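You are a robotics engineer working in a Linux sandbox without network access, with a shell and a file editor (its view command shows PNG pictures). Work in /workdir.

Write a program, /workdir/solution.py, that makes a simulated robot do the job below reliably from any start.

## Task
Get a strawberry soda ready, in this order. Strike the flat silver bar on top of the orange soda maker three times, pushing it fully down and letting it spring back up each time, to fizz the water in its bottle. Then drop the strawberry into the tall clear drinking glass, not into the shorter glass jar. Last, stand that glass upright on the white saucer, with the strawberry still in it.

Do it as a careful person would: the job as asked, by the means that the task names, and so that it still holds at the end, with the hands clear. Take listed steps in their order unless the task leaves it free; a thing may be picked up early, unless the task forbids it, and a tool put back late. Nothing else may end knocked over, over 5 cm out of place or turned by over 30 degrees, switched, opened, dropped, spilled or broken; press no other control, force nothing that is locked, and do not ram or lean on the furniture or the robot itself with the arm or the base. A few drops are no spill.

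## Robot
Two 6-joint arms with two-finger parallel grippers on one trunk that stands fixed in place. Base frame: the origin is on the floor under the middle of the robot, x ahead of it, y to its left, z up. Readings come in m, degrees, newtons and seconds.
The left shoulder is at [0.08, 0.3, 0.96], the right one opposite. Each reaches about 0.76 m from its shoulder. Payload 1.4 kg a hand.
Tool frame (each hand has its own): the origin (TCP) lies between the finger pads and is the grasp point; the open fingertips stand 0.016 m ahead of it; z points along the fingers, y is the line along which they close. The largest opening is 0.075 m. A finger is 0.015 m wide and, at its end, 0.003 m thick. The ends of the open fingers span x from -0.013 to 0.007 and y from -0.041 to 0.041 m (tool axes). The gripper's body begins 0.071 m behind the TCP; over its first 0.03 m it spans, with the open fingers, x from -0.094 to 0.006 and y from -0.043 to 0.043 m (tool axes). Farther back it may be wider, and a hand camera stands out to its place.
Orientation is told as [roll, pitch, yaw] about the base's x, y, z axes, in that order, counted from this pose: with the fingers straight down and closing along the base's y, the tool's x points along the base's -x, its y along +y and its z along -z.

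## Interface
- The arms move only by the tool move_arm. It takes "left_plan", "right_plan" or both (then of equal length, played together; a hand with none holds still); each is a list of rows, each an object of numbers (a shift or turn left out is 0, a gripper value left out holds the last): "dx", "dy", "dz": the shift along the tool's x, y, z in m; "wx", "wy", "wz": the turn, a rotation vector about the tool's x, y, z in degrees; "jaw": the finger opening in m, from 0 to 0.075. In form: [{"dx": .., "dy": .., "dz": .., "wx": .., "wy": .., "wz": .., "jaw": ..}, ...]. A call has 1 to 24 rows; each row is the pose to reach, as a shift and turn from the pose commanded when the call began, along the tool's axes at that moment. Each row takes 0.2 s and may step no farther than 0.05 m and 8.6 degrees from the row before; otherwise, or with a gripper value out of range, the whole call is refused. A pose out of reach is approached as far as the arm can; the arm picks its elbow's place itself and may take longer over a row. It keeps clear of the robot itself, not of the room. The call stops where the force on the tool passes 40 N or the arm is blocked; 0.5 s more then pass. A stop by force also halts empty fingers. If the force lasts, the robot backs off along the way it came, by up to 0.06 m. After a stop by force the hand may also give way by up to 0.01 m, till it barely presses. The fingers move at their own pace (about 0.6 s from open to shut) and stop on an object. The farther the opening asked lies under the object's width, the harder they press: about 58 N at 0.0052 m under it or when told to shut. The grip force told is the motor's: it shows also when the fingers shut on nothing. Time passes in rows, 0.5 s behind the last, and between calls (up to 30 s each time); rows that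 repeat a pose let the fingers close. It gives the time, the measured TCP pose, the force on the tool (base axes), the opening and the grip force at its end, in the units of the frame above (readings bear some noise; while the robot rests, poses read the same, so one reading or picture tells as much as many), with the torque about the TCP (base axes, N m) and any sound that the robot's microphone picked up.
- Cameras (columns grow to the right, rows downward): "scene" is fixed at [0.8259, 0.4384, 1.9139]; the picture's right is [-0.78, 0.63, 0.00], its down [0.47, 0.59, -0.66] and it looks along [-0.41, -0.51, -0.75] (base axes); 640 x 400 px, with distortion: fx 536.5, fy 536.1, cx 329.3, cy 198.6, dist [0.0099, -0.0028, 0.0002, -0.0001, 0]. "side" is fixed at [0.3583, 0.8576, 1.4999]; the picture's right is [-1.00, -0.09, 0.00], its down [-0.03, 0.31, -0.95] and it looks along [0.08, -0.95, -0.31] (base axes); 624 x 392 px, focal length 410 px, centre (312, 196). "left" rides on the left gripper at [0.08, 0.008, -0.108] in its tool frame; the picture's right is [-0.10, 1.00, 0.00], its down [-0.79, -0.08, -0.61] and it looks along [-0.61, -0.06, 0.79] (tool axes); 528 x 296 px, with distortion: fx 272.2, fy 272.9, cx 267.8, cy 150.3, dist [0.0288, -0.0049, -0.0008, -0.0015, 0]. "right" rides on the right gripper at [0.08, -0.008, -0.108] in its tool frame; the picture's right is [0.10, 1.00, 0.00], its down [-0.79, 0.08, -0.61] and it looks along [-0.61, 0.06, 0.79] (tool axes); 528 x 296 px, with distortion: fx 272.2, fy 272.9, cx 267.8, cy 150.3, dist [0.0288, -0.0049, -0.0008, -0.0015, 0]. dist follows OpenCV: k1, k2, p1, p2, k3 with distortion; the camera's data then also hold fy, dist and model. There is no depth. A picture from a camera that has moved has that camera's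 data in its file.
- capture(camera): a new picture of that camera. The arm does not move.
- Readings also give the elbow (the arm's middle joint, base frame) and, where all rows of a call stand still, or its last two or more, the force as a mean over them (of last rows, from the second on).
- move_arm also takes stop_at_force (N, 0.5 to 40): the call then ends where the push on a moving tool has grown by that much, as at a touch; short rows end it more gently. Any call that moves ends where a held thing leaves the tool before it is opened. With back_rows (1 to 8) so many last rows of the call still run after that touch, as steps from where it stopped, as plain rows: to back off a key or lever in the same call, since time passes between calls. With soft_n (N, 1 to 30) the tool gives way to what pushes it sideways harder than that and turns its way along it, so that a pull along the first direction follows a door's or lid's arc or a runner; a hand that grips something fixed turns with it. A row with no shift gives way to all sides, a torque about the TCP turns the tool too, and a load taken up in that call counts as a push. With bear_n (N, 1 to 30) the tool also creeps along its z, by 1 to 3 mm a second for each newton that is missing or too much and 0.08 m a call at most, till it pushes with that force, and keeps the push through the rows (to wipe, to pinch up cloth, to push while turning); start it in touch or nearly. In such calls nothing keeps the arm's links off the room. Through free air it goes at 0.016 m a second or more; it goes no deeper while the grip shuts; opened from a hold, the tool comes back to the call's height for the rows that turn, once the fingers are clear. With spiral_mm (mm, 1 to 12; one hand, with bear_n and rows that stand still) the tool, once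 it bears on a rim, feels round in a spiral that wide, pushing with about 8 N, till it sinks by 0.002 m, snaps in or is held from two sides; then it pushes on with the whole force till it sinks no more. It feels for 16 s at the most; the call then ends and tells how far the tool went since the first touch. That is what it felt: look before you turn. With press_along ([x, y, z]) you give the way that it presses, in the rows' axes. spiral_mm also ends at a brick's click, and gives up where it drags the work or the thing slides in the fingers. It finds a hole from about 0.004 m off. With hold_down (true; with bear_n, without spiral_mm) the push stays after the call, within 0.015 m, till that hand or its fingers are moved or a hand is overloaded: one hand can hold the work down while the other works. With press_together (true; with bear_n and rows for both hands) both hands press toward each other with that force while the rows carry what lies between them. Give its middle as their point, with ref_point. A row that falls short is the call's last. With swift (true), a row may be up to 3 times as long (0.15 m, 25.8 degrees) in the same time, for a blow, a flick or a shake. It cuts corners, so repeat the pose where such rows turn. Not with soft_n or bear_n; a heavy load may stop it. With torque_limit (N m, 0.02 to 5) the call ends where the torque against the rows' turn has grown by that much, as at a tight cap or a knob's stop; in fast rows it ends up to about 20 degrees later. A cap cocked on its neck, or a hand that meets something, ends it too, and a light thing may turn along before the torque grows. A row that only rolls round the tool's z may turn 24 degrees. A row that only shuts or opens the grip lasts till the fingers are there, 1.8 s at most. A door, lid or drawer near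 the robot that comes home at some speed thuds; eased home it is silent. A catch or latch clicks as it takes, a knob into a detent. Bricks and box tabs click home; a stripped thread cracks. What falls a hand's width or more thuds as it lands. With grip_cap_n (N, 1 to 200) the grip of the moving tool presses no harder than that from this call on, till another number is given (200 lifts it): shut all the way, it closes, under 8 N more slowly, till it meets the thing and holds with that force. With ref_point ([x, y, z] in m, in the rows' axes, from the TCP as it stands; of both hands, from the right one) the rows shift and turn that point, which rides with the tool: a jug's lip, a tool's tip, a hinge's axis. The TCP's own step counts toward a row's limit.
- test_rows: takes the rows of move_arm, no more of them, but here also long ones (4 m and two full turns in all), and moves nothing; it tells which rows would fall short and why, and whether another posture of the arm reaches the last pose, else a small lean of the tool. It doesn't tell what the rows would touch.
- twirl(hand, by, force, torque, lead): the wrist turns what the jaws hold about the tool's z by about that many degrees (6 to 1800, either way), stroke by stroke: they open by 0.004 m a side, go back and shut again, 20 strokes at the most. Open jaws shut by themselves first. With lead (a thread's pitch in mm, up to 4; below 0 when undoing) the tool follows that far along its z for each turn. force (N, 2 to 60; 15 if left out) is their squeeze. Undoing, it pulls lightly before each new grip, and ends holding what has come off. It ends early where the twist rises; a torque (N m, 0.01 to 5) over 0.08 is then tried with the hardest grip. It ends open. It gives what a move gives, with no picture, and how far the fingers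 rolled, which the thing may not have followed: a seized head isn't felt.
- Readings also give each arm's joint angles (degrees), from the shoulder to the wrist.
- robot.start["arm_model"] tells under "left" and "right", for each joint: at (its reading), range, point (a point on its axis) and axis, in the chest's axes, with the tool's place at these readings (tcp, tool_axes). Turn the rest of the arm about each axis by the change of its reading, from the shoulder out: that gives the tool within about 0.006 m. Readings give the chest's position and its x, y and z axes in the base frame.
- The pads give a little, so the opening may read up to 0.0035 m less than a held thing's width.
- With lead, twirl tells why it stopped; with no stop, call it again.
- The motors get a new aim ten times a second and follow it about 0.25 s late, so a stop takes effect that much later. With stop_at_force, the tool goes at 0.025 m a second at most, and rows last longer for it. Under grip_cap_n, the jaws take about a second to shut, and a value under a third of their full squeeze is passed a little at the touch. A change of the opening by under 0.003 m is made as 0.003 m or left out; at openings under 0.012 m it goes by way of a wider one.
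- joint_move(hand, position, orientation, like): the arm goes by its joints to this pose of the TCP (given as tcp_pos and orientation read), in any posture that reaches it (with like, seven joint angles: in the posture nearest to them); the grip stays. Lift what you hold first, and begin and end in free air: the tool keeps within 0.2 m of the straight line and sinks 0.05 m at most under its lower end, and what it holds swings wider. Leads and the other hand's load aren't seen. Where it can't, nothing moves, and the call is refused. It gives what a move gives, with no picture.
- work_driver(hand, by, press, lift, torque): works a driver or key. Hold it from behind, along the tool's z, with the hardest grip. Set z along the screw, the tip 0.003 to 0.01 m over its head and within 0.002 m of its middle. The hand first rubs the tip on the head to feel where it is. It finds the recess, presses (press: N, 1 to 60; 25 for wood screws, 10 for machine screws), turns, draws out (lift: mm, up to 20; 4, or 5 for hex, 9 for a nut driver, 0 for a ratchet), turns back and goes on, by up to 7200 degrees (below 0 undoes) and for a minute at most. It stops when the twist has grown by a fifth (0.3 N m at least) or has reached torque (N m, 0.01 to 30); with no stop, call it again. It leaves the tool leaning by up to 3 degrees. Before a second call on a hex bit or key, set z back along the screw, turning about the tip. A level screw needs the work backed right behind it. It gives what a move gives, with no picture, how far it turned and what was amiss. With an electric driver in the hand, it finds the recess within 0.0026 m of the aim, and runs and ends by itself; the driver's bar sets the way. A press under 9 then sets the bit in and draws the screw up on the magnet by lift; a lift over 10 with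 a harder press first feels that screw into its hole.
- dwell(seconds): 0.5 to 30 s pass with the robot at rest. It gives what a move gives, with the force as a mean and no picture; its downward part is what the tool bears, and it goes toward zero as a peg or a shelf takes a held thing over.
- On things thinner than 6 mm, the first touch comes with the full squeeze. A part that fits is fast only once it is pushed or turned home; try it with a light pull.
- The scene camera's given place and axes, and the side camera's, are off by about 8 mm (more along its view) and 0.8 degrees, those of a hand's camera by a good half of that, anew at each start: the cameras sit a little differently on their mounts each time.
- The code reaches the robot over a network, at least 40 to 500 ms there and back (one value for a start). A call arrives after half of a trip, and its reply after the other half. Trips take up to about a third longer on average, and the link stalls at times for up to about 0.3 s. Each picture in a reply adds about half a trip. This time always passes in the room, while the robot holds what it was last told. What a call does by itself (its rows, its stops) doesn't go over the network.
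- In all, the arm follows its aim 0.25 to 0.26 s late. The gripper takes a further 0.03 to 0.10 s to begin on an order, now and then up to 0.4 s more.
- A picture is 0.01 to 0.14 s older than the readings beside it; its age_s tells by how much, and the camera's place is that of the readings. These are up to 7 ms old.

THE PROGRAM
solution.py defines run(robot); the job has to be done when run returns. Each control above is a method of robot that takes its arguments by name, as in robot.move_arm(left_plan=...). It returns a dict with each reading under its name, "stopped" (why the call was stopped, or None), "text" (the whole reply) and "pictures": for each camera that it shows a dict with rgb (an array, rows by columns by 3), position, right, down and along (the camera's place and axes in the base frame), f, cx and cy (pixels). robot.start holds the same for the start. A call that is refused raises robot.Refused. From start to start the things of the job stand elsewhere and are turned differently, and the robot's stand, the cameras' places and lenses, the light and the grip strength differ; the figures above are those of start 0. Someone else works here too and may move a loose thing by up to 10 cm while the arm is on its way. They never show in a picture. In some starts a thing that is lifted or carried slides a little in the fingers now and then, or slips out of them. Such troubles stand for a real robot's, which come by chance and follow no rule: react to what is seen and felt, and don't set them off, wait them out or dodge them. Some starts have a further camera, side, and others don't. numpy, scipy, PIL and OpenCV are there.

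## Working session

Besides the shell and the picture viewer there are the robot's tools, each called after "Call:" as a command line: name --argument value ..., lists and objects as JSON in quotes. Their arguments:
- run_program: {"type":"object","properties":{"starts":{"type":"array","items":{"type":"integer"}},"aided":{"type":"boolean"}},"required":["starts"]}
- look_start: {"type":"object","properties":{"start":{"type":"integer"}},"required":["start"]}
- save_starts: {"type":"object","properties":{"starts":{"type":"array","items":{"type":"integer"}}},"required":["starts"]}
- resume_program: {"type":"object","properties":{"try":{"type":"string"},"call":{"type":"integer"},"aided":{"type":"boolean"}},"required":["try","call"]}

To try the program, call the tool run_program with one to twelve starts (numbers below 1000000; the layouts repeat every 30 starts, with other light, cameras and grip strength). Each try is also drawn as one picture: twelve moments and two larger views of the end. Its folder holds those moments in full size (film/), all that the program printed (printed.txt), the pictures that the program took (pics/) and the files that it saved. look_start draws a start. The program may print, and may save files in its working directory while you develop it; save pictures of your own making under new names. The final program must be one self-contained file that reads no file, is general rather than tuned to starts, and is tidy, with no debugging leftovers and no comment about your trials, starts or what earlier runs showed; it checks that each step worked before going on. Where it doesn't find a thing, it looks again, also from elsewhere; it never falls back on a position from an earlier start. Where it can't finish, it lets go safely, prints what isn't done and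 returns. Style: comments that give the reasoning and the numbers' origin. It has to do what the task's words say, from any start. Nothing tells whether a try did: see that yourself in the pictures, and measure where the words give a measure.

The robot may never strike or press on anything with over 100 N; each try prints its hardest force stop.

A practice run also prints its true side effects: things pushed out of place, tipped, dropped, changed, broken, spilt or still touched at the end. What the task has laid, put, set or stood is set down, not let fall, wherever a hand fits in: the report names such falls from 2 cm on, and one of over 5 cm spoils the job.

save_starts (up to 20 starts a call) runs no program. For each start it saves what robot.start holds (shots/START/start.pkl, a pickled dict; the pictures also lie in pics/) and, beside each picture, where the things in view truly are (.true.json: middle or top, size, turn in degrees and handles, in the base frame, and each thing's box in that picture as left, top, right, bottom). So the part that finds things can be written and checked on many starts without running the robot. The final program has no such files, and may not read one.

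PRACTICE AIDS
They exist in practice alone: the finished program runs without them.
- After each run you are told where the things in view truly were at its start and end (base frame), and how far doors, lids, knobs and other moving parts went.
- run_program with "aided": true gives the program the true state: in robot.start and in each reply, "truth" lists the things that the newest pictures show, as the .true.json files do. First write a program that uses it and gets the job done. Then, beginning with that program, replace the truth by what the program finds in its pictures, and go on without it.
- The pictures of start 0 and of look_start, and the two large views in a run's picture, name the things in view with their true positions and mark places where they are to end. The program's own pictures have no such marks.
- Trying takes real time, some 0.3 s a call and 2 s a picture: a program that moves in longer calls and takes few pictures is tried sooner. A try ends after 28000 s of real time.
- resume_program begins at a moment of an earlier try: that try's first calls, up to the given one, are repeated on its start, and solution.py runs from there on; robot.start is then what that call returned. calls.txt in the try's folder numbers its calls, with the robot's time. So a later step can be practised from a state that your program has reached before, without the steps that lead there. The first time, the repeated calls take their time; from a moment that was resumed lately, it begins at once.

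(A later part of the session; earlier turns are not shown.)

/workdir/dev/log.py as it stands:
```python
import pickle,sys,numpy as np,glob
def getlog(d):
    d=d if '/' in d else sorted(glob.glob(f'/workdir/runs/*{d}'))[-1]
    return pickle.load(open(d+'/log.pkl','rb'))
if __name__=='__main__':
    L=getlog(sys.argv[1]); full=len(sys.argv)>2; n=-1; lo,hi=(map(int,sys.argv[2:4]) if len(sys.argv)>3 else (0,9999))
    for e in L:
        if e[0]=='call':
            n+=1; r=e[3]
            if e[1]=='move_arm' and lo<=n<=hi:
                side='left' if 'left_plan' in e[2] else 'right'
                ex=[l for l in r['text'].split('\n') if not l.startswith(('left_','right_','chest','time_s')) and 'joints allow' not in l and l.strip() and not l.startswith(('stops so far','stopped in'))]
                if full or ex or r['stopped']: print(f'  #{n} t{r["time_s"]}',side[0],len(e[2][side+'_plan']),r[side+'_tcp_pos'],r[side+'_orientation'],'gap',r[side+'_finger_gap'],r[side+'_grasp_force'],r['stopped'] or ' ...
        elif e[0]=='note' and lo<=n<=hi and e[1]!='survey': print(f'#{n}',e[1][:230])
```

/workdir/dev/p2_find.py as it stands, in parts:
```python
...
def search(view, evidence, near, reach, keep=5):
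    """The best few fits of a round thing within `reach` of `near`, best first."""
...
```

Call:
run_program --starts '[36,66,25,26,52,33,38,41,51,72]' --aided true

```text
start 36: the program ran to its end; ended at 277 s after 225 calls; force stops 0; side effects: none; picture: runs/115_start36/film.png
truly, at the start (base frame, m): soda maker lever middle [0.766, 0.22, 1.245], turned to -0.0 degrees (shut 0.0, open 8.0); strawberry middle [0.459, 0.263, 0.905], turned 101.0 degrees; water glass middle [0.55, 0.098, 0.945], turned -168.0 degrees; saucer middle [0.492, 0.396, 0.902], turned -27.0 degrees; berry bowl middle [0.53, -0.5, 0.916], turned 90.0 degrees; spoon drawer middle [0.601, -0.135, 0.748], slid to 0.0 (shut 0.0, open 0.359); utensil drawer middle [0.6, 0.45, 0.748], slid to 0.0 (shut 0.0, open 0.359); scrub brush middle [0.51, 0.64, 0.925], turned 90.0 degrees; ice maker water jug middle [0.709, -0.256, 0.995], turned -90.0 degrees; soda maker bottle middle [0.73, 0.22, 1.012], turned -90.0 degrees; ice bin middle [0.71, -0.144, 0.965], turned -90.0 degrees
truly, at the end (base frame, m): soda maker lever middle [0.766, 0.22, 1.245], turned to -0.0 degrees (shut 0.0, open 8.0); strawberry middle [0.5, 0.407, 0.92], turned 143.0 degrees; water glass middle [0.495, 0.399, 0.95], turned -129.0 degrees; saucer middle [0.492, 0.396, 0.902], turned -27.0 degrees; berry bowl middle [0.53, -0.5, 0.916], turned 90.0 degrees; scrub brush middle [0.51, 0.64, 0.925], turned 90.0 degrees
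truly, parts that move: soda maker lever turns from 0 (shut) to 8 (open) degrees: -0 at the start, -0 to 1.5 on the way, -0 at the end; spoon drawer slides from 0 (shut) to 359 (open) mm: 0 at the start, 0 to 0 on the way, 0 at the end; utensil drawer slides from 0 (shut) to 359 (open) mm: 0 at the start, 0 to 0 on the way, 0 at the end; soda maker seal slides from 0 (shut) to 8 (open) mm: -0 at the start, -0 to 1.4 on the way, -0 at the end; ice maker button slides from 0 (shut) to 4 (open) mm: -0 at the start, -0 to -0 on the way, -0 at the end; water filter tap turns from 0 (shut) to 90 (open) degrees: -0 at the start, -0 to -0 on the way, -0 at the end; yogurt maker button slides from 0 (shut) to 4 (open) mm: -0 at the start, -0 to -0 on the way, -0 at the end
cpu 61

start 66: the program ran to its end; ended at 307 s after 251 calls; force stops 0; side effects: none; picture: runs/115_start66/film.png
truly, at the start (base frame, m): soda maker lever middle [0.766, 0.22, 1.245], turned to -0.0 degrees (shut 0.0, open 8.0); strawberry middle [0.459, 0.263, 0.905], turned 101.0 degrees; water glass middle [0.55, 0.098, 0.945], turned -168.0 degrees; saucer middle [0.492, 0.396, 0.902], turned -27.0 degrees; berry bowl middle [0.53, -0.5, 0.916], turned 90.0 degrees; spoon drawer middle [0.601, -0.135, 0.748], slid to 0.0 (shut 0.0, open 0.359); utensil drawer middle [0.6, 0.45, 0.748], slid to 0.0 (shut 0.0, open 0.359); scrub brush middle [0.51, 0.64, 0.925], turned 90.0 degrees; ice maker water jug middle [0.709, -0.256, 0.995], turned -90.0 degrees; soda maker bottle middle [0.73, 0.22, 1.012], turned -90.0 degrees; ice bin middle [0.71, -0.144, 0.965], turned -90.0 degrees
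truly, at the end (base frame, m): soda maker lever middle [0.766, 0.22, 1.245], turned to -0.0 degrees (shut 0.0, open 8.0); strawberry middle [0.504, 0.404, 0.921], turned 111.0 degrees; water glass middle [0.491, 0.401, 0.95], turned -138.0 degrees; saucer middle [0.493, 0.396, 0.902], turned -28.0 degrees; berry bowl middle [0.53, -0.5, 0.916], turned 90.0 degrees; scrub brush middle [0.51, 0.64, 0.925], turned 90.0 degrees
truly, parts that move: soda maker lever turns from 0 (shut) to 8 (open) degrees: -0 at the start, -0 to 7.3 on the way, -0 at the end; spoon drawer slides from 0 (shut) to 359 (open) mm: 0 at the start, 0 to 0 on the way, 0 at the end; utensil drawer slides from 0 (shut) to 359 (open) mm: 0 at the start, 0 to 0 on the way, 0 at the end; soda maker seal slides from 0 (shut) to 8 (open) mm: -0 at the start, -0 to 6.8 on the way, -0 at the end; ice maker button slides from 0 (shut) to 4 (open) mm: -0 at the start, -0 to -0 on the way, -0 at the end; water filter tap turns from 0 (shut) to 90 (open) degrees: -0 at the start, -0 to -0 on the way, -0 at the end; yogurt maker button slides from 0 (shut) to 4 (open) mm: -0 at the start, -0 to -0 on the way, -0 at the end; wrap drawer slides from 0 (shut) to 359 (open) mm: 0 at the start, 0 to 0 on the way, 0 at the end
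cpu 57

start 25: the program ran to its end; ended at 379 s after 248 calls; force stops 0; side effects: none; picture: runs/115_start25/film.png
truly, at the start (base frame, m): soda maker lever middle [0.766, 0.17, 1.245], turned to -0.0 degrees (shut 0.0, open 8.0); strawberry middle [0.552, 0.246, 0.905], turned -150.0 degrees; water glass middle [0.469, 0.112, 0.945], turned -172.0 degrees; saucer middle [0.583, 0.383, 0.902], turned 3.0 degrees; berry bowl middle [0.53, -0.55, 0.916], turned 90.0 degrees; spoon drawer middle [0.601, -0.185, 0.748], slid to 0.0 (shut 0.0, open 0.359); utensil drawer middle [0.6, 0.4, 0.748], slid to 0.0 (shut 0.0, open 0.359); scrub brush middle [0.51, 0.59, 0.925], turned 90.0 degrees; ice maker water jug middle [0.709, -0.306, 0.995], turned -90.0 degrees; ice bin middle [0.71, -0.194, 0.965], turned -90.0 degrees
truly, at the end (base frame, m): soda maker lever middle [0.766, 0.17, 1.245], turned to -0.0 degrees (shut 0.0, open 8.0); strawberry middle [0.598, 0.382, 0.919], turned -140.0 degrees; water glass middle [0.589, 0.379, 0.95], turned -145.0 degrees; saucer middle [0.583, 0.383, 0.902], turned 3.0 degrees; berry bowl middle [0.53, -0.55, 0.916], turned 90.0 degrees; scrub brush middle [0.51, 0.59, 0.925], turned 90.0 degrees; ice maker button middle [0.676, -0.31, 1.15], slid to -0.0 (shut 0.0, open 0.004)
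truly, parts that move: soda maker lever turns from 0 (shut) to 8 (open) degrees: -0 at the start, -0 to 1.7 on the way, -0 at the end; spoon drawer slides from 0 (shut) to 359 (open) mm: 0 at the start, 0 to 0 on the way, 0 at the end; utensil drawer slides from 0 (shut) to 359 (open) mm: 0 at the start, 0 to 0 on the way, 0 at the end; water filter tap turns from 0 (shut) to 90 (open) degrees: -0 at the start, -0 to -0 on the way, -0 at the end; soda maker seal slides from 0 (shut) to 8 (open) mm: -0 at the start, -0 to 1.6 on the way, -0 at the end; ice maker button slides from 0 (shut) to 4 (open) mm: -0 at the start, -0 to -0 on the way, -0 at the end; yogurt maker button slides from 0 (shut) to 4 (open) mm: -0 at the start, -0 to -0 on the way, -0 at the end
cpu 59

start 26: the program ran to its end; ended at 338 s after 233 calls; force stops 0; side effects: none; picture: runs/115_start26/film.png
truly, at the start (base frame, m): soda maker lever middle [0.716, 0.02, 1.245], turned to -0.0 degrees (shut 0.0, open 8.0); strawberry middle [0.441, 0.008, 0.905], turned 3.0 degrees; water glass middle [0.436, -0.24, 0.945], turned -96.0 degrees; saucer middle [0.498, 0.148, 0.902], turned 105.0 degrees; scrub brush middle [0.46, 0.44, 0.925], turned 90.0 degrees; spoon drawer middle [0.551, -0.335, 0.748], slid to 0.0 (shut 0.0, open 0.359); utensil drawer middle [0.55, 0.25, 0.748], slid to 0.0 (shut 0.0, open 0.359); yogurt jar middle [0.53, 0.58, 0.933], turned -90.0 degrees; ice bin middle [0.66, -0.344, 0.965], turned -90.0 degrees; ice maker water jug middle [0.659, -0.456, 0.995], turned -90.0 degrees; yogurt maker button middle [0.638, 0.53, 0.934], slid to -0.0 (shut 0.0, open 0.004); filtered water jug middle [0.715, 0.3, 0.964], turned -90.0 degrees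; gravity water filter middle [0.73, 0.3, 0.989], turned -90.0 degrees; wrap drawer middle [0.545, 0.25, 0.518], slid to 0.0 (shut 0.0, open 0.359)
truly, at the end (base frame, m): soda maker lever middle [0.716, 0.02, 1.245], turned to -0.0 degrees (shut 0.0, open 8.0); strawberry middle [0.493, 0.146, 0.919], turned 12.0 degrees; water glass middle [0.5, 0.153, 0.95], turned -62.0 degrees; saucer middle [0.498, 0.148, 0.902], turned 105.0 degrees; scrub brush middle [0.46, 0.44, 0.925], turned 90.0 degrees; yogurt jar middle [0.53, 0.58, 0.933], turned -90.0 degrees; ice maker button middle [0.626, -0.46, 1.15], slid to -0.0 (shut 0.0, open 0.004); berry bowl middle [0.48, -0.7, 0.916], turned 90.0 degrees; ice maker water jug middle [0.659, -0.456, 0.995], turned -90.0 degrees; yogurt maker button middle [0.638, 0.53, 0.934], slid to -0.0 (shut 0.0, open 0.004); yogurt starter cup middle [0.5, 0.74, 0.92], turned 90.0 degrees; ice bin middle [0.66, -0.344, 0.965], turned -90.0 degrees
truly, parts that move: soda maker lever turns from 0 (shut) to 8 (open) degrees: -0 at the start, -0 to 7.3 on the way, -0 at the end; spoon drawer slides from 0 (shut) to 359 (open) mm: 0 at the start, 0 to 0 on the way, 0 at the end; utensil drawer slides from 0 (shut) to 359 (open) mm: 0 at the start, 0 to 0 on the way, 0 at the end; yogurt maker button slides from 0 (shut) to 4 (open) mm: -0 at the start, -0 to -0 on the way, -0 at the end; wrap drawer slides from 0 (shut) to 359 (open) mm: 0 at the start, 0 to 0 on the way, 0 at the end; ice maker button slides from 0 (shut) to 4 (open) mm: -0 at the start, -0 to -0 on the way, -0 at the end; water filter tap turns from 0 (shut) to 90 (open) degrees: -0 at the start, -0 to -0 on the way, -0 at the end; soda maker seal slides from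 0 (shut) to 8 (open) mm: -0 at the start, -0 to 6.8 on the way, -0 at the end
cpu 60

start 52: the program ran to its end; ended at 289 s after 225 calls; force stops 0; side effects: none; picture: runs/115_start52/film.png
truly, at the start (base frame, m): soda maker lever middle [0.716, 0.02, 1.245], turned to -0.0 degrees (shut 0.0, open 8.0); strawberry middle [0.5, -0.026, 0.905], turned -40.0 degrees; water glass middle [0.388, -0.132, 0.945], turned 135.0 degrees; saucer middle [0.518, 0.106, 0.902], turned -1.0 degrees; scrub brush middle [0.46, 0.44, 0.925], turned 90.0 degrees; utensil drawer middle [0.55, 0.25, 0.748], slid to 0.0 (shut 0.0, open 0.359); spoon drawer middle [0.551, -0.335, 0.748], slid to 0.0 (shut 0.0, open 0.359); ice bin middle [0.66, -0.344, 0.965], turned -90.0 degrees; ice maker water jug middle [0.659, -0.456, 0.995], turned -90.0 degrees; filtered water jug middle [0.715, 0.3, 0.964], turned -90.0 degrees; gravity water filter middle [0.73, 0.3, 0.989], turned -90.0 degrees; berry bowl middle [0.48, -0.7, 0.916], turned 90.0 degrees; wrap drawer middle [0.545, 0.25, 0.518], slid to 0.0 (shut 0.0, open 0.359)
truly, at the end (base frame, m): soda maker lever middle [0.716, 0.02, 1.245], turned to -0.0 degrees (shut 0.0, open 8.0); strawberry middle [0.516, 0.091, 0.92], turned 11.0 degrees; water glass middle [0.52, 0.104, 0.95], turned 165.0 degrees; saucer middle [0.518, 0.106, 0.902], turned -1.0 degrees; berry bowl middle [0.48, -0.7, 0.916], turned 90.0 degrees; ice maker water jug middle [0.659, -0.456, 0.995], turned -90.0 degrees; water filter tap middle [0.68, 0.267, 1.068], turned to -0.0 degrees (shut 0.0, open 90.0)
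truly, parts that move: soda maker lever turns from 0 (shut) to 8 (open) degrees: -0 at the start, -0 to 7.3 on the way, -0 at the end; utensil drawer slides from 0 (shut) to 359 (open) mm: 0 at the start, 0 to 0 on the way, 0 at the end; spoon drawer slides from 0 (shut) to 359 (open) mm: 0 at the start, 0 to 0 on the way, 0 at the end; wrap drawer slides from 0 (shut) to 359 (open) mm: 0 at the start, 0 to 0 on the way, 0 at the end; water filter tap turns from 0 (shut) to 90 (open) degrees: -0 at the start, -0 to -0 on the way, -0 at the end; yogurt maker button slides from 0 (shut) to 4 (open) mm: -0 at the start, -0 to -0 on the way, -0 at the end; soda maker seal slides from 0 (shut) to 8 (open) mm: -0 at the start, -0 to 6.8 on the way, -0 at the end; ice maker button slides from 0 (shut) to 4 (open) mm: -0 at the start, -0 to -0 on the way, -0 at the end
cpu 57

start 33: the program ran to its end; ended at 285 s after 191 calls; force stops 0; side effects: none; picture: runs/115_start33/film.png
truly, at the start (base frame, m): soda maker lever middle [0.766, 0.17, 1.245], turned to -0.0 degrees (shut 0.0, open 8.0); strawberry middle [0.434, 0.155, 0.905], turned -83.0 degrees; water glass middle [0.574, 0.131, 0.945], turned -166.0 degrees; saucer middle [0.525, 0.315, 0.902], turned 166.0 degrees; berry bowl middle [0.53, -0.55, 0.916], turned 90.0 degrees; utensil drawer middle [0.6, 0.4, 0.748], slid to 0.0 (shut 0.0, open 0.359); spoon drawer middle [0.601, -0.185, 0.748], slid to 0.0 (shut 0.0, open 0.359); scrub brush middle [0.51, 0.59, 0.925], turned 90.0 degrees; ice maker water jug middle [0.709, -0.306, 0.995], turned -90.0 degrees; ice bin middle [0.71, -0.194, 0.965], turned -90.0 degrees
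truly, at the end (base frame, m): soda maker lever middle [0.766, 0.17, 1.245], turned to -0.0 degrees (shut 0.0, open 8.0); strawberry middle [0.544, 0.313, 0.921], turned -73.0 degrees; water glass middle [0.53, 0.314, 0.95], turned -150.0 degrees; saucer middle [0.525, 0.315, 0.902], turned 166.0 degrees; berry bowl middle [0.53, -0.55, 0.916], turned 90.0 degrees; scrub brush middle [0.51, 0.59, 0.925], turned 90.0 degrees; ice maker button middle [0.676, -0.31, 1.15], slid to -0.0 (shut 0.0, open 0.004)
truly, parts that move: soda maker lever turns from 0 (shut) to 8 (open) degrees: -0 at the start, -0 to 7.3 on the way, -0 at the end; utensil drawer slides from 0 (shut) to 359 (open) mm: 0 at the start, 0 to 0 on the way, 0 at the end; spoon drawer slides from 0 (shut) to 359 (open) mm: 0 at the start, 0 to 0 on the way, 0 at the end; soda maker seal slides from 0 (shut) to 8 (open) mm: -0 at the start, -0 to 6.8 on the way, -0 at the end; ice maker button slides from 0 (shut) to 4 (open) mm: -0 at the start, -0 to -0 on the way, -0 at the end; water filter tap turns from 0 (shut) to 90 (open) degrees: -0 at the start, -0 to -0 on the way, -0 at the end; yogurt maker button slides from 0 (shut) to 4 (open) mm: -0 at the start, -0 to -0 on the way, -0 at the end
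cpu 56

start 38: the program ran to its end; ended at 282 s after 204 calls; force stops 0; side effects: none; picture: runs/115_start38/film.png
truly, at the start (base frame, m): soda maker lever middle [0.766, 0.17, 1.245], turned to -0.0 degrees (shut 0.0, open 8.0); strawberry middle [0.449, 0.058, 0.905], turned 106.0 degrees; water glass middle [0.548, -0.074, 0.945], turned -32.0 degrees; saucer middle [0.564, 0.209, 0.902], turned 97.0 degrees; berry bowl middle [0.53, -0.55, 0.916], turned 90.0 degrees; utensil drawer middle [0.6, 0.4, 0.748], slid to 0.0 (shut 0.0, open 0.359); spoon drawer middle [0.601, -0.185, 0.748], slid to 0.0 (shut 0.0, open 0.359); scrub brush middle [0.51, 0.59, 0.925], turned 90.0 degrees; ice maker water jug middle [0.709, -0.306, 0.995], turned -90.0 degrees; ice bin middle [0.71, -0.194, 0.965], turned -90.0 degrees
truly, at the end (base frame, m): soda maker lever middle [0.766, 0.17, 1.245], turned to -0.0 degrees (shut 0.0, open 8.0); strawberry middle [0.579, 0.208, 0.92], turned 122.0 degrees; water glass middle [0.565, 0.209, 0.95], turned -8.0 degrees; saucer middle [0.564, 0.209, 0.902], turned 97.0 degrees; berry bowl middle [0.53, -0.55, 0.916], turned 90.0 degrees; scrub brush middle [0.51, 0.59, 0.925], turned 90.0 degrees; ice maker button middle [0.676, -0.31, 1.15], slid to -0.0 (shut 0.0, open 0.004)
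truly, parts that move: soda maker lever turns from 0 (shut) to 8 (open) degrees: -0 at the start, -0 to 7.3 on the way, -0 at the end; utensil drawer slides from 0 (shut) to 359 (open) mm: 0 at the start, 0 to 0 on the way, 0 at the end; spoon drawer slides from 0 (shut) to 359 (open) mm: 0 at the start, 0 to 0 on the way, 0 at the end; water filter tap turns from 0 (shut) to 90 (open) degrees: -0 at the start, -0 to -0 on the way, -0 at the end; soda maker seal slides from 0 (shut) to 8 (open) mm: -0 at the start, -0 to 6.8 on the way, -0 at the end; ice maker button slides from 0 (shut) to 4 (open) mm: -0 at the start, -0 to -0 on the way, -0 at the end
cpu 53

start 41: the program ran to its end; ended at 290 s after 205 calls; force stops 0; side effects: none; picture: runs/115_start41/film.png
truly, at the start (base frame, m): soda maker lever middle [0.716, 0.02, 1.245], turned to -0.0 degrees (shut 0.0, open 8.0); strawberry middle [0.471, 0.039, 0.905], turned 8.0 degrees; water glass middle [0.495, -0.141, 0.945], turned 120.0 degrees; saucer middle [0.424, 0.22, 0.902], turned 73.0 degrees; scrub brush middle [0.46, 0.44, 0.925], turned 90.0 degrees; spoon drawer middle [0.551, -0.335, 0.748], slid to 0.0 (shut 0.0, open 0.359); utensil drawer middle [0.55, 0.25, 0.748], slid to 0.0 (shut 0.0, open 0.359); yogurt jar middle [0.53, 0.58, 0.933], turned -90.0 degrees; ice bin middle [0.66, -0.344, 0.965], turned -90.0 degrees; ice maker water jug middle [0.659, -0.456, 0.995], turned -90.0 degrees; yogurt maker button middle [0.638, 0.53, 0.934], slid to -0.0 (shut 0.0, open 0.004); filtered water jug middle [0.715, 0.3, 0.964], turned -90.0 degrees; gravity water filter middle [0.73, 0.3, 0.989], turned -90.0 degrees; wrap drawer middle [0.545, 0.25, 0.518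], slid to 0.0 (shut 0.0, open 0.359)
truly, at the end (base frame, m): soda maker lever middle [0.716, 0.019, 1.245], turned to -0.0 degrees (shut 0.0, open 8.0); strawberry middle [0.426, 0.215, 0.919], turned 19.0 degrees; water glass middle [0.427, 0.218, 0.95], turned 150.0 degrees; saucer middle [0.424, 0.22, 0.902], turned 73.0 degrees; scrub brush middle [0.46, 0.44, 0.925], turned 90.0 degrees; yogurt jar middle [0.53, 0.58, 0.933], turned -90.0 degrees; berry bowl middle [0.48, -0.7, 0.916], turned 90.0 degrees; yogurt maker button middle [0.638, 0.53, 0.934], slid to -0.0 (shut 0.0, open 0.004); ice maker water jug middle [0.659, -0.456, 0.995], turned -90.0 degrees; yogurt starter cup middle [0.5, 0.74, 0.92], turned 90.0 degrees
truly, parts that move: soda maker lever turns from 0 (shut) to 8 (open) degrees: -0 at the start, -0 to 7.3 on the way, -0 at the end; spoon drawer slides from 0 (shut) to 359 (open) mm: 0 at the start, 0 to 0 on the way, 0 at the end; utensil drawer slides from 0 (shut) to 359 (open) mm: 0 at the start, 0 to 0 on the way, 0 at the end; yogurt maker button slides from 0 (shut) to 4 (open) mm: -0 at the start, -0 to -0 on the way, -0 at the end; wrap drawer slides from 0 (shut) to 359 (open) mm: 0 at the start, 0 to 0 on the way, 0 at the end; water filter tap turns from 0 (shut) to 90 (open) degrees: -0 at the start, -0 to -0 on the way, -0 at the end; soda maker seal slides from 0 (shut) to 8 (open) mm: -0 at the start, -0 to 6.8 on the way, -0 at the end; ice maker button slides from 0 (shut) to 4 (open) mm: -0 at the start, -0 to -0 on the way, -0 at the end
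cpu 56

start 51: the program ran to its end; ended at 288 s after 213 calls; force stops 0; side effects: none; picture: runs/115_start51/film.png
truly, at the start (base frame, m): soda maker lever middle [0.766, 0.17, 1.245], turned to -0.0 degrees (shut 0.0, open 8.0); strawberry middle [0.499, 0.22, 0.905], turned 73.0 degrees; water glass middle [0.545, 0.001, 0.945], turned -116.0 degrees; saucer middle [0.508, 0.378, 0.902], turned -122.0 degrees; berry bowl middle [0.53, -0.55, 0.916], turned 90.0 degrees; utensil drawer middle [0.6, 0.4, 0.748], slid to 0.0 (shut 0.0, open 0.359); spoon drawer middle [0.601, -0.185, 0.748], slid to 0.0 (shut 0.0, open 0.359); scrub brush middle [0.51, 0.59, 0.925], turned 90.0 degrees; ice maker water jug middle [0.709, -0.306, 0.995], turned -90.0 degrees; ice bin middle [0.71, -0.194, 0.965], turned -90.0 degrees
truly, at the end (base frame, m): soda maker lever middle [0.766, 0.17, 1.245], turned to -0.0 degrees (shut 0.0, open 8.0); strawberry middle [0.513, 0.378, 0.919], turned 95.0 degrees; water glass middle [0.513, 0.381, 0.95], turned -73.0 degrees; saucer middle [0.508, 0.378, 0.902], turned -123.0 degrees; scrub brush middle [0.51, 0.59, 0.925], turned 90.0 degrees; berry bowl middle [0.53, -0.55, 0.916], turned 90.0 degrees; ice maker button middle [0.676, -0.31, 1.15], slid to -0.0 (shut 0.0, open 0.004)
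truly, parts that move: soda maker lever turns from 0 (shut) to 8 (open) degrees: -0 at the start, -0 to 7.3 on the way, -0 at the end; utensil drawer slides from 0 (shut) to 359 (open) mm: 0 at the start, 0 to 0 on the way, 0 at the end; spoon drawer slides from 0 (shut) to 359 (open) mm: 0 at the start, 0 to 0 on the way, 0 at the end; water filter tap turns from 0 (shut) to 90 (open) degrees: -0 at the start, -0 to -0 on the way, -0 at the end; soda maker seal slides from 0 (shut) to 8 (open) mm: -0 at the start, -0 to 6.8 on the way, -0 at the end; ice maker button slides from 0 (shut) to 4 (open) mm: -0 at the start, -0 to -0 on the way, -0 at the end; wrap drawer slides from 0 (shut) to 359 (open) mm: 0 at the start, 0 to 0 on the way, 0 at the end; yogurt maker button slides from 0 (shut) to 4 (open) mm: -0 at the start, -0 to -0 on the way, -0 at the end
cpu 49

start 72: the program ran to its end; ended at 241 s after 180 calls; force stops 0; side effects: none; picture: runs/115_start72/film.png
truly, at the start (base frame, m): soda maker lever middle [0.766, 0.17, 1.245], turned to -0.0 degrees (shut 0.0, open 8.0); strawberry middle [0.568, 0.193, 0.905], turned -172.0 degrees; water glass middle [0.502, 0.014, 0.945], turned -88.0 degrees; saucer middle [0.479, 0.376, 0.902], turned 109.0 degrees; berry bowl middle [0.53, -0.55, 0.916], turned 90.0 degrees; utensil drawer middle [0.6, 0.4, 0.748], slid to 0.0 (shut 0.0, open 0.359); spoon drawer middle [0.601, -0.185, 0.748], slid to 0.0 (shut 0.0, open 0.359); scrub brush middle [0.51, 0.59, 0.925], turned 90.0 degrees; ice maker water jug middle [0.709, -0.306, 0.995], turned -90.0 degrees; ice bin middle [0.71, -0.194, 0.965], turned -90.0 degrees
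truly, at the end (base frame, m): soda maker lever middle [0.766, 0.17, 1.245], turned to -0.0 degrees (shut 0.0, open 8.0); strawberry middle [0.497, 0.377, 0.921], turned -140.0 degrees; water glass middle [0.482, 0.377, 0.95], turned -46.0 degrees; saucer middle [0.479, 0.376, 0.902], turned 109.0 degrees; scrub brush middle [0.51, 0.59, 0.925], turned 90.0 degrees; berry bowl middle [0.53, -0.55, 0.916], turned 90.0 degrees; ice maker button middle [0.676, -0.31, 1.15], slid to -0.0 (shut 0.0, open 0.004)
truly, parts that move: soda maker lever turns from 0 (shut) to 8 (open) degrees: -0 at the start, -0 to 7.3 on the way, -0 at the end; utensil drawer slides from 0 (shut) to 359 (open) mm: 0 at the start, 0 to 0 on the way, 0 at the end; spoon drawer slides from 0 (shut) to 359 (open) mm: 0 at the start, 0 to 0 on the way, 0 at the end; soda maker seal slides from 0 (shut) to 8 (open) mm: -0 at the start, -0 to 6.8 on the way, -0 at the end; ice maker button slides from 0 (shut) to 4 (open) mm: -0 at the start, -0 to -0 on the way, -0 at the end; water filter tap turns from 0 (shut) to 90 (open) degrees: -0 at the start, -0 to -0 on the way, -0 at the end; yogurt maker button slides from 0 (shut) to 4 (open) mm: -0 at the start, -0 to -0 on the way, -0 at the end
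cpu 49
```

```bash
cd /workdir/dev; cat t80.py; python3 t80.py 115; python3 summ.py 115 | cut -c1-200 | grep -v 'strawberry gap'; python3 - <<'E'
import glob
from log import getlog
for d in sorted(glob.glob('/workdir/runs/115_*')):
    L=getlog(d); N=[e[1] for e in L if e[0]=='note']
    g=[n.split()[2:] for n in N if n.startswith('strawberry gap')]
    print(d[-7:],len(g),g[-1],[n for n in N if n.startswith('SETBACK')])
    # squeeze during carry
    on=False; sq=[]
    for e in L:
        if e[0]=='note' and e[1].startswith('strawberry gap') and float(e[1].split()[-1])>2: on=True
        if e[0]=='call' and e[1]=='move_arm' and on:
            s='left' if 'left_plan' in e[2] else 'right'; r=e[3]
            sq.append((round(r[s+'_finger_gap']*1000,1),r[s+'_grasp_force']))
            if r[s+'_finger_gap']>0.035: on=False
    print('    ',sq)
E
```

```text
import sys,glob,os,numpy as np
from log import getlog
from scipy.spatial.transform import Rotation as Ro
FD=np.diag([-1.,1,-1])
def pose(r,s): return np.array(r[s+'_tcp_pos']),Ro.from_euler('xyz',r[s+'_orientation'],degrees=True).as_matrix()@FD
def tilt(a): return np.degrees(np.arccos(-a[2,2]))
for d in sorted(sum([glob.glob(f'/workdir/runs/{p}_start*') for p in sys.argv[1:]],[])):
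    if not os.path.exists(d+'/log.pkl'): continue
    try: L=getlog(d)
    except Exception: continue
    calls=[e for e in L if e[0]=='call']
    if not calls or calls[0][1]!='start': continue
    aim={s:pose(calls[0][3],s) for s in ('left','right')}; exact={s:True for s in aim}; out=[]
    for n,e in enumerate(calls):
        if e[1]!='move_arm': continue
        s='left' if 'left_plan' in e[2] else 'right'; row=e[2][s+'_plan'][-1]; r=e[3]
        o,a=aim[s]; new=(o+a@[row.get(k,0) for k in('dx','dy','dz')], a@Ro.from_rotvec([row.get(k,0) for k in('wx','wy','wz')],degrees=True).as_matrix())
        p,b=pose(r,s)
        if e[2].get('swift') and exact[s]:
            lev=[t.get('now') for t in r.get('truth',[]) if 'lever' in t['name']]
            lag=(p-new[0])*1000; p0=pose(calls[n-1][3],s)[0] if calls[n-1][1]=='move_arm' else p
            st=r['stopped'] or ''; kind='F' if 'force' in st else 'B' if 'blocked' in st else '-'
            out.append(f"{kind} dn{(o[2]-new[0][2])*1000:.0f} sag{(o[2]-p0[2])*1000:.0f} lag{lag[2]:.0f}/{np.linalg.norm(lag):.0f} dt{tilt(b)-tilt(new[1]):.0f} e{r[s+'_joint angles'][3]:.0f} Fz{r[s+'_force'][2]:.0f} L{lev[0] if lev else '?'}")
        if r['stopped'] or 'out of reach' in r['text']: aim[s]=(p,b); exact[s]=False
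        else: aim[s]=new
    if out: print(d.split('/')[-1],' | '.join(out))
115_start25 B dn130 sag-4 lag104/105 dt17 e65 Fz0 L1.6
115_start26 - dn130 sag-2 lag82/84 dt13 e63 Fz8 L7.3 | B dn130 sag-3 lag100/102 dt17 e63 Fz1 L1.6
115_start33 - dn130 sag-6 lag83/86 dt13 e66 Fz8 L7.3 | - dn130 sag-2 lag88/89 dt14 e65 Fz9 L7.3 | - dn130 sag-11 lag84/86 dt13 e65 Fz10 L7.3
115_start36 B dn130 sag-4 lag101/101 dt17 e66 Fz0 L1.5
115_start38 - dn130 sag-6 lag89/91 dt14 e66 Fz7 L7.3 | - dn130 sag7 lag82/83 dt13 e68 Fz9 L7.3 | - dn130 sag1 lag87/89 dt14 e66 Fz9 L7.3
115_start41 - dn130 sag-4 lag86/88 dt13 e66 Fz8 L7.0 | B dn130 sag-8 lag112/116 dt19 e66 Fz-0 L1.4
115_start51 - dn130 sag-7 lag80/82 dt12 e66 Fz8 L7.1 | - dn130 sag13 lag59/60 dt9 e67 Fz7 L7.3 | - dn29 sag-59 lag87/89 dt14 e72 Fz10 L7.3 | - dn130 sag12 lag63/64 dt10 e67 Fz7 L7.3 | - dn25 sag-63 lag87/88 dt14 e72 Fz8 L7.3
115_start52 - dn130 sag-5 lag82/85 dt13 e65 Fz10 L7.3 | - dn130 sag3 lag78/81 dt12 e67 Fz5 L7.3 | - dn10 sag-78 lag88/91 dt14 e68 Fz9 L7.3 | - dn130 sag6 lag77/80 dt12 e67 Fz8 L7.3 | - dn11 sag-77 lag87/90 dt14 e68 Fz8 L7.3
115_start66 B dn130 sag-3 lag109/109 dt18 e65 Fz0 L1.6
115_start72 - dn130 sag-7 lag82/83 dt13 e64 Fz9 L7.3 | - dn130 sag13 lag66/67 dt10 e64 Fz8 L7.3 | - dn22 sag-66 lag87/88 dt13 e70 Fz9 L7.3 | - dn130 sag14 lag62/63 dt10 e67 Fz6 L7.3 | - dn26 sag-62 lag87/88 dt14 e72 Fz9 L7.3
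115_start25 248 calls; lever 1.6 1.7 1.6 | final [6, -4, 48] nudged [] 
    #56 STOP the arm was blocked (hand on something outside); #58 STOP the arm was blocked (hand on something outside); #60 STOP the arm was blocked (hand on something outside); #71 SETBACK the strawb
115_start26 233 calls; lever 7.3 1.6 -0. | final [3, 3, 49] nudged [(191, [1, 3, 1])] 
115_start33 191 calls; lever 7.3 7.3 7.3 | final [5, -1, 48] nudged [] 
115_start36 225 calls; lever 1.5 1.1 1.3 | final [3, 4, 49] nudged [(166, [6, 0, 0]), (193, [-2, 3, 2])] 
    #51 STOP the arm was blocked (hand on something outside); #53 STOP the arm was blocked (hand on something outside); #55 STOP the arm was blocked (hand on something outside); #67 SETBACK the strawb
115_start38 204 calls; lever 7.3 7.3 7.3 | final [0, 1, 50] nudged [] 
115_start41 205 calls; lever 7.0 1.4 7.3 1.5 | final [1, -2, 48] nudged [] 
115_start51 213 calls; lever 7.1 7.3 7.3 7.3 7.3 | final [3, 3, 49] nudged [] 
115_start52 225 calls; lever 7.3 7.3 7.3 7.3 7.3 | final [2, -2, 48] nudged [] 
115_start66 251 calls; lever 1.6 7.3 1.5 1.2 | final [-1, 5, 49] nudged [(173, [-8, 5, 3])] 
115_start72 180 calls; lever 7.3 7.3 7.3 7.3 7.3 | final [1, 0, 49] nudged [] 
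start25 21 ['0.0225', '0.0215', '2.2000'] ["SETBACK the strawberry isn't where it was", "SETBACK the strawberry isn't where it was", "SETBACK the strawberry isn't where it was"]
     [(21.5, 1.7), (21.5, 1.2), (21.5, 1.5), (21.5, 1.3), (21.5, 1.4), (21.5, 1.6), (21.5, 1.9), (21.5, 1.9), (21.5, 1.8), (21.5, 1.4), (36.5, 0.0)]
start26 26 ['0.0264', '0.0252', '3.3000'] []
     [(25.2, 3.2), (25.2, 2.9), (25.2, 3.1), (25.2, 2.8), (25.2, 2.9), (25.2, 3.4), (25.2, 2.8), (25.2, 2.8), (40.3, 0.0)]
start33 17 ['0.0265', '0.0255', '2.4000'] []
     [(25.5, 2.5), (25.5, 2.8), (25.5, 2.3), (25.5, 3.2), (25.5, 2.6), (25.5, 2.6), (25.5, 2.7), (40.5, 0.1)]
start36 12 ['0.0264', '0.0254', '2.6000'] ["SETBACK the strawberry isn't where it was", 'SETBACK the fingers missed the glass']
     [(25.4, 2.4), (25.4, 2.8), (25.4, 2.3), (25.4, 2.8), (25.4, 2.6), (25.4, 2.6), (25.4, 3.2), (25.4, 2.7), (25.4, 2.3), (25.4, 2.4), (40.6, 0.0)]
start38 9 ['0.0267', '0.0257', '2.1000'] ["SETBACK the strawberry isn't where it was"]
     [(25.7, 1.6), (25.7, 2.0), (25.7, 2.0), (25.7, 2.2), (25.7, 1.8), (25.7, 2.7), (25.7, 2.1), (25.7, 2.3), (25.7, 2.3), (40.6, 0.0)]
start41 16 ['0.0266', '0.0255', '2.3000'] []
     [(25.5, 3.1), (25.5, 2.3), (25.5, 2.3), (25.5, 2.5), (25.5, 1.9), (25.5, 2.3), (25.5, 2.6), (25.5, 2.4), (40.7, 0.0)]
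start51 17 ['0.0262', '0.0255', '2.4000'] []
     [(25.5, 3.2), (25.5, 2.5), (25.5, 2.8), (25.5, 2.5), (25.5, 2.4), (25.5, 2.9), (25.5, 3.0), (25.5, 2.6), (25.5, 2.5), (40.5, 0.0)]
start52 25 ['0.0254', '0.0244', '2.1000'] ["SETBACK the strawberry isn't where it was"]
     [(24.4, 3.4), (24.4, 3.0), (24.4, 2.7), (24.4, 2.7), (24.4, 2.7), (24.4, 2.8), (24.4, 2.6), (24.4, 2.5), (24.4, 2.6), (39.4, 0.0)]
start66 16 ['0.0265', '0.0258', '2.1000'] []
     [(25.8, 1.9), (25.8, 1.5), (25.8, 1.7), (25.8, 2.2), (25.8, 1.6), (25.8, 2.0), (25.8, 1.3), (40.8, 0.2)]
start72 9 ['0.0264', '0.0252', '3.2000'] []
     [(25.2, 3.1), (25.2, 3.1), (25.2, 2.9), (25.2, 2.9), (25.2, 2.4), (25.2, 3.2), (40.2, 0.0)]
```

```bash
cd /workdir/dev; cat > t104.py <<'E'
import sys,glob,os,re,numpy as np
from log import getlog
for d in sorted(sum([glob.glob(f'/workdir/runs/{p}_start*') for p in sys.argv[1:]],[])):
    if not os.path.exists(d+'/log.pkl'): continue
    try: L=getlog(d)
    except Exception: continue
    out=[]
    for e in L:
        if e[0]=='call': last=e
        if e[0]=='note' and e[1].startswith(('up ','strike','deeper')):
            v=eval(re.search(r'\[.*\]',e[1]).group()); lev=e[1].split()[-1][:3]
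            k=e[1][0]; b='B' if k!='u' and last[3].get('stopped') else ''
            out.append(f"{k}{b}{v[2]*1000:.0f}"+('' if k=='u' else f"/{lev}"))
    if out: print(d.split('/')[-1],*out)
E
python3 t104.py 095 108 115; python3 log.py 115_start25 62 130 | cut -c1-220
```

```text
095_start36 u-4 sB-7/1.6 u-1 sB-8/2.0 u6 sB-34/-0.
095_start38 u-6 sB-22/1.5 u-3 sB-27/1.7 u1 sB-30/1.8
095_start41 u-3 s-50/7.3 u2 s-49/7.3 u-4 s-50/7.3
095_start43 u-4 s-56/7.3 u-5 s-57/7.3 d-56/7.3 u4 s-56/7.3
095_start50 u-3 s-58/7.3 u2 s-59/7.3 d-59/7.3 u3 s-58/7.3 d-58/7.3
095_start52 u-5 s-52/7.3 u2 s-52/7.3 u1 s-54/7.3
095_start66 u-3 sB-30/1.1 u-6 sB-33/1.2 u-2 sB-33/1.5
095_start70 u-3 s-56/7.3 u3 s-57/7.3 d-56/7.3 u4 s-57/7.3 d-56/7.3
095_start71 u-6 sB-32/1.4 u-4 s-55/7.3 d-56/7.3 u-4 s-54/7.3 d-55/7.3
095_start73 u-2 s-54/7.3 u-4 s-54/7.3 u2 s-54/7.3
095_start74 u-3 s-52/7.3 u4 sB-36/1.7 u4 sB-37/1.8
095_start75 u-0 s-50/7.3 u-3 s-48/7.3 u3 s-49/7.3
108_start25 u3 sB-28/1.6 u-5 s-60/7.3 dB-44/1.5 u1 s-57/7.3 dB-45/1.3
108_start26 u5 sB-32/1.4 u2 sB-11/0.8 u3 sB-31/1.2
108_start33 u2 s-51/7.3 u-5 s-49/7.3 u4 s-50/7.3
108_start36 u5 sB-29/1.4 u-1 sB-42/1.7 u-4 sB-39/1.3
108_start38 u3 s-45/7.3 u-4 s-45/7.3 u8 s-45/7.3 d-47/7.3
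108_start41 u0 s-50/7.3 u6 s-48/7.3 u0 s-50/7.3
108_start66 u6 sB-30/1.3 u-5 sB-40/0.4 u3 sB-44/1.7
115_start25 u4 sB-26/1.6 u3 sB-30/1.7 u5 sB-28/1.6
115_start26 u2 s-48/7.3 u1 sB-32/1.6 u-1 sB-25/-0.
115_start33 u2 s-50/7.3 u-5 s-49/7.3 u7 s-49/7.3
115_start36 u3 sB-30/1.5 u-0 sB-29/1.1 u0 sB-29/1.3
115_start38 u3 s-44/7.3 u-4 s-46/7.3 u-2 s-44/7.3
115_start41 u-1 s-49/7.0 u-4 sB-30/1.4 u-4 s-49/7.3 dB-32/1.5
115_start51 u3 s-53/7.1 u2 s-56/7.3 d-57/7.3 u-0 s-56/7.3 d-57/7.3
115_start52 u2 s-51/7.3 u-5 s-54/7.3 d-54/7.3 u-6 s-53/7.3 d-54/7.3
115_start66 u-5 sB-30/1.6 u2 s-50/7.3 dB-33/1.5 u2 sB-30/1.2
115_start72 u4 s-51/7.3 u-4 s-54/7.3 d-56/7.3 u-1 s-56/7.3 d-57/7.3
  #62 t120.8 l 3 [0.6439, 0.184, 1.2614] [179.0, -74.5, 168.6] gap 0.02 0.2  
  #63 t124.2 l 13 [0.3096, 0.2503, 1.1105] [-0.1, -24.4, -11.4] gap 0.02 0.0  
  #64 t125.4 l 2 [0.2888, 0.194, 1.1109] [-0.4, -24.4, -25.1] gap 0.02 0.0  
  #65 t127.3 l 5 [0.39, 0.1446, 1.0575] [-0.2, -14.5, -24.9] gap 0.075 0.0  
#66 glass [[[0.4580, 0.1170, 0.8810], 0.7600, 1.0000], [[0.4280, 0.1370, 0.9220], 0.2600, 0.9600]] true [0.469, 0.112, 0.945]
  #67 t130.2 l 4 [0.44, 0.2523, 1.057] [0.0, -19.3, -6.7] gap 0.075 0.2  
#68 strawberry [[[0.5350, 0.2420, 0.8820], 0.7800, 1.0000]] true [0.552, 0.246, 0.905]
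#68 berry plan left [-6.9890, 20.0000] -6.9890
  #69 t132.2 l 3 [0.5171, 0.2418, 1.059] [-0.1, -29.2, -6.9] gap 0.049 0.1  
  #70 t133.8 l 4 [0.5197, 0.2415, 0.9563] [0.0, -20.1, -7.0] gap 0.049 0.2  
#71 strawberry [] true [0.606, 0.171, 0.905]
#71 SETBACK the strawberry isn't where it was
  #72 t135.4 l 1 [0.5195, 0.241, 0.9563] [0.0, -20.1, -7.0] gap 0.049 0.2  
  #73 t136.6 l 2 [0.5082, 0.2423, 0.9681] [0.0, -18.2, -7.0] gap 0.049 0.0  
  #74 t138.1 l 3 [0.5114, 0.2406, 1.0485] [-0.1, -26.7, -7.1] gap 0.049 0.0  
  #75 t140.3 l 7 [0.3703, 0.1209, 1.0559] [-0.1, -19.6, -5.2] gap 0.075 0.0  
#76 glass [[[0.4580, 0.1190, 0.8780], 0.7200, 0.9200], [[0.4050, 0.1150, 0.9090], 0.2000, 0.9100]] true [0.469, 0.112, 0.945]
  #77 t143.6 l 5 [0.4413, 0.2192, 1.0597] [-0.1, -20.0, 13.1] gap 0.075 0.0  
#78 strawberry [[[0.5760, 0.1700, 0.8860], 0.7700, 1.0000]] true [0.606, 0.171, 0.905]
  #79 t145.4 l 3 [0.4561, 0.1579, 1.058] [-0.1, -24.3, 5.7] gap 0.075 0.0  
#80 strawberry [[[0.5790, 0.1710, 0.8860], 0.7700, 1.0000]] true [0.606, 0.171, 0.905]
#80 berry plan left [-43.9659, 30.0000] -13.7031
  #81 t148.9 l 10 [0.559, 0.1866, 1.0574] [-0.7, -44.3, -43.4] gap 0.049 0.0  
  #82 t150.5 l 4 [0.5602, 0.1877, 0.9564] [-0.2, -30.5, -43.6] gap 0.049 0.1  
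#83 strawberry [[[0.6000, 0.1730, 0.8850], 0.7400, 1.0000]] true [0.606, 0.171, 0.905]
  #84 t152.3 l 3 [0.5844, 0.1848, 0.9233] [-0.9, -29.4, -43.4] gap 0.049 0.1  
  #85 t153.3 l 1 [0.5909, 0.1837, 0.9279] [-0.3, -30.1, -43.7] gap 0.049 0.1  
  #86 t154.4 l 1 [0.5909, 0.1844, 0.9269] [-0.2, -30.2, -43.7] gap 0.049 0.0  
#88 strawberry [[[0.6000, 0.1820, 0.8910], 0.4200, 1.0000]] true [0.606, 0.171, 0.905]
#88 SETBACK the strawberry isn't where it was
  #89 t157.7 l 1 [0.5908, 0.1844, 0.9265] [-0.3, -30.2, -43.7] gap 0.049 0.1  
  #90 t158.9 l 2 [0.5792, 0.195, 0.9378] [-0.9, -28.7, -43.4] gap 0.049 0.1  
  #91 t160.5 l 4 [0.5817, 0.1931, 1.0486] [-0.4, -47.4, -43.7] gap 0.049 0.1  
  #92 t162.8 l 7 [0.3982, 0.1813, 1.0565] [-0.1, -20.2, -44.9] gap 0.075 0.1  
#93 glass [[[0.4570, 0.1110, 0.8820], 0.7500, 1.0000], [[0.4570, 0.1110, 0.8820], 0.7500, 1.0000]] true [0.469, 0.112, 0.945]
  #94 t166.0 l 5 [0.502, 0.2369, 1.0655] [0.5, -25.7, -33.6] gap 0.075 0.0  
#96 strawberry [[[0.5910, 0.1680, 0.8810], 0.7800, 1.0000]] true [0.606, 0.171, 0.905]
#96 berry plan left [-13.9223, 25.0000] -13.9223
  #97 t170.3 l 5 [0.5698, 0.1728, 1.0598] [-0.2, -40.1, -14.3] gap 0.049 0.2  
  #98 t172.0 l 4 [0.5715, 0.173, 0.951] [0.0, -24.9, -14.1] gap 0.049 0.0  
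#100 strawberry [[[0.5910, 0.1770, 0.8960], 0.5000, 1.0000]] true [0.606, 0.171, 0.905]
#100 SETBACK the strawberry isn't where it was
  #101 t175.5 l 1 [0.5714, 0.1731, 0.9506] [0.0, -24.8, -14.1] gap 0.049 0.0  
  #102 t176.7 l 2 [0.56, 0.1757, 0.9635] [0.0, -23.5, -14.1] gap 0.049 0.0  
  #103 t178.2 l 3 [0.5621, 0.1745, 1.0466] [-0.1, -37.0, -14.1] gap 0.049 0.2  
  #104 t180.4 l 6 [0.3956, 0.1415, 1.0525] [0.0, -14.4, -25.6] gap 0.075 0.1  
#105 glass [[[0.4560, 0.1160, 0.8830], 0.7600, 1.0000], [[0.4560, 0.1160, 0.8830], 0.7600, 1.0000]] true [0.469, 0.112, 0.945]
  #106 t183.6 l 4 [0.4731, 0.1961, 1.0551] [-0.1, -24.3, -13.8] gap 0.075 0.1  
#107 strawberry [[[0.5870, 0.1720, 0.8820], 0.7700, 1.0000]] true [0.606, 0.171, 0.905]
#107 berry plan left [-13.6870, 25.0000] -13.6870
  #108 t185.8 l 4 [0.5639, 0.1741, 1.0567] [-0.4, -39.7, -13.5] gap 0.049 0.0  
  #109 t187.6 l 4 [0.5658, 0.1736, 0.9506] [-0.1, -24.8, -13.6] gap 0.049 0.0  
#111 strawberry [[[0.5930, 0.1770, 0.8910], 0.5600, 1.0000]] true [0.606, 0.171, 0.905]
  #112 t191.1 l 2 [0.5769, 0.1806, 0.9339] [0.1, -24.5, -13.4] gap 0.049 0.0  
#114 strawberry [[[0.5970, 0.1760, 0.8900], 0.5900, 1.0000]] true [0.606, 0.171, 0.905]
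  #115 t194.4 l 1 [0.5917, 0.1774, 0.9145] [0.1, -23.5, -13.4] gap 0.049 0.0  
  #116 t195.4 l 1 [0.5961, 0.1764, 0.9193] [0.1, -24.4, -13.4] gap 0.049 0.0  
  #117 t196.6 l 1 [0.5902, 0.1782, 0.9141] [0.1, -23.4, -13.4] gap 0.049 0.0  
  #118 t197.6 l 1 [0.5918, 0.1774, 0.9312] [0.1, -23.9, -13.4] gap 0.049 0.1  
  #119 t198.7 l 1 [0.5935, 0.1773, 0.9253] [0.1, -24.2, -13.4] gap 0.049 0.0  
  #120 t199.6 l 1 [0.5935, 0.177, 0.9234] [0.1, -24.6, -13.5] gap 0.049 0.1  
  #121 t200.7 l 1 [0.5927, 0.1773, 0.9217] [0.1, -24.6, -13.5] gap 0.049 0.1  
  #122 t201.7 l 1 [0.5935, 0.1766, 0.9218] [0.2, -25.0, -13.5] gap 0.049 0.1  
  #123 t202.7 l 1 [0.5943, 0.1769, 0.9192] [0.2, -25.2, -13.5] gap 0.049 0.1  
  #124 t203.7 l 1 [0.5934, 0.177, 0.9146] [0.1, -25.0, -13.5] gap 0.049 0.0  
  #125 t204.7 l 1 [0.5937, 0.177, 0.9112] [0.2, -25.1, -13.4] gap 0.049 0.0  
  #126 t205.8 l 1 [0.594, 0.1759, 0.908] [0.2, -25.3, -13.5] gap 0.049 0.1  
  #127 t206.9 l 1 [0.5946, 0.1768, 0.9056] [0.2, -25.3, -13.5] gap 0.049 0.1  
#127 lowest [0.0021, -0.0004, -0.0047] -0.0034
  #128 t207.9 l 1 [0.5941, 0.1773, 0.9045] [0.1, -25.1, -13.4] gap 0.049 0.1  
  #129 t209.1 l 1 [0.5937, 0.177, 0.9045] [0.1, -25.0, -13.5] gap 0.049 0.1  
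  #130 t210.1 l 1 [0.5934, 0.1776, 0.9057] [0.1, -24.9, -13.4] gap 0.049 0.1  
```

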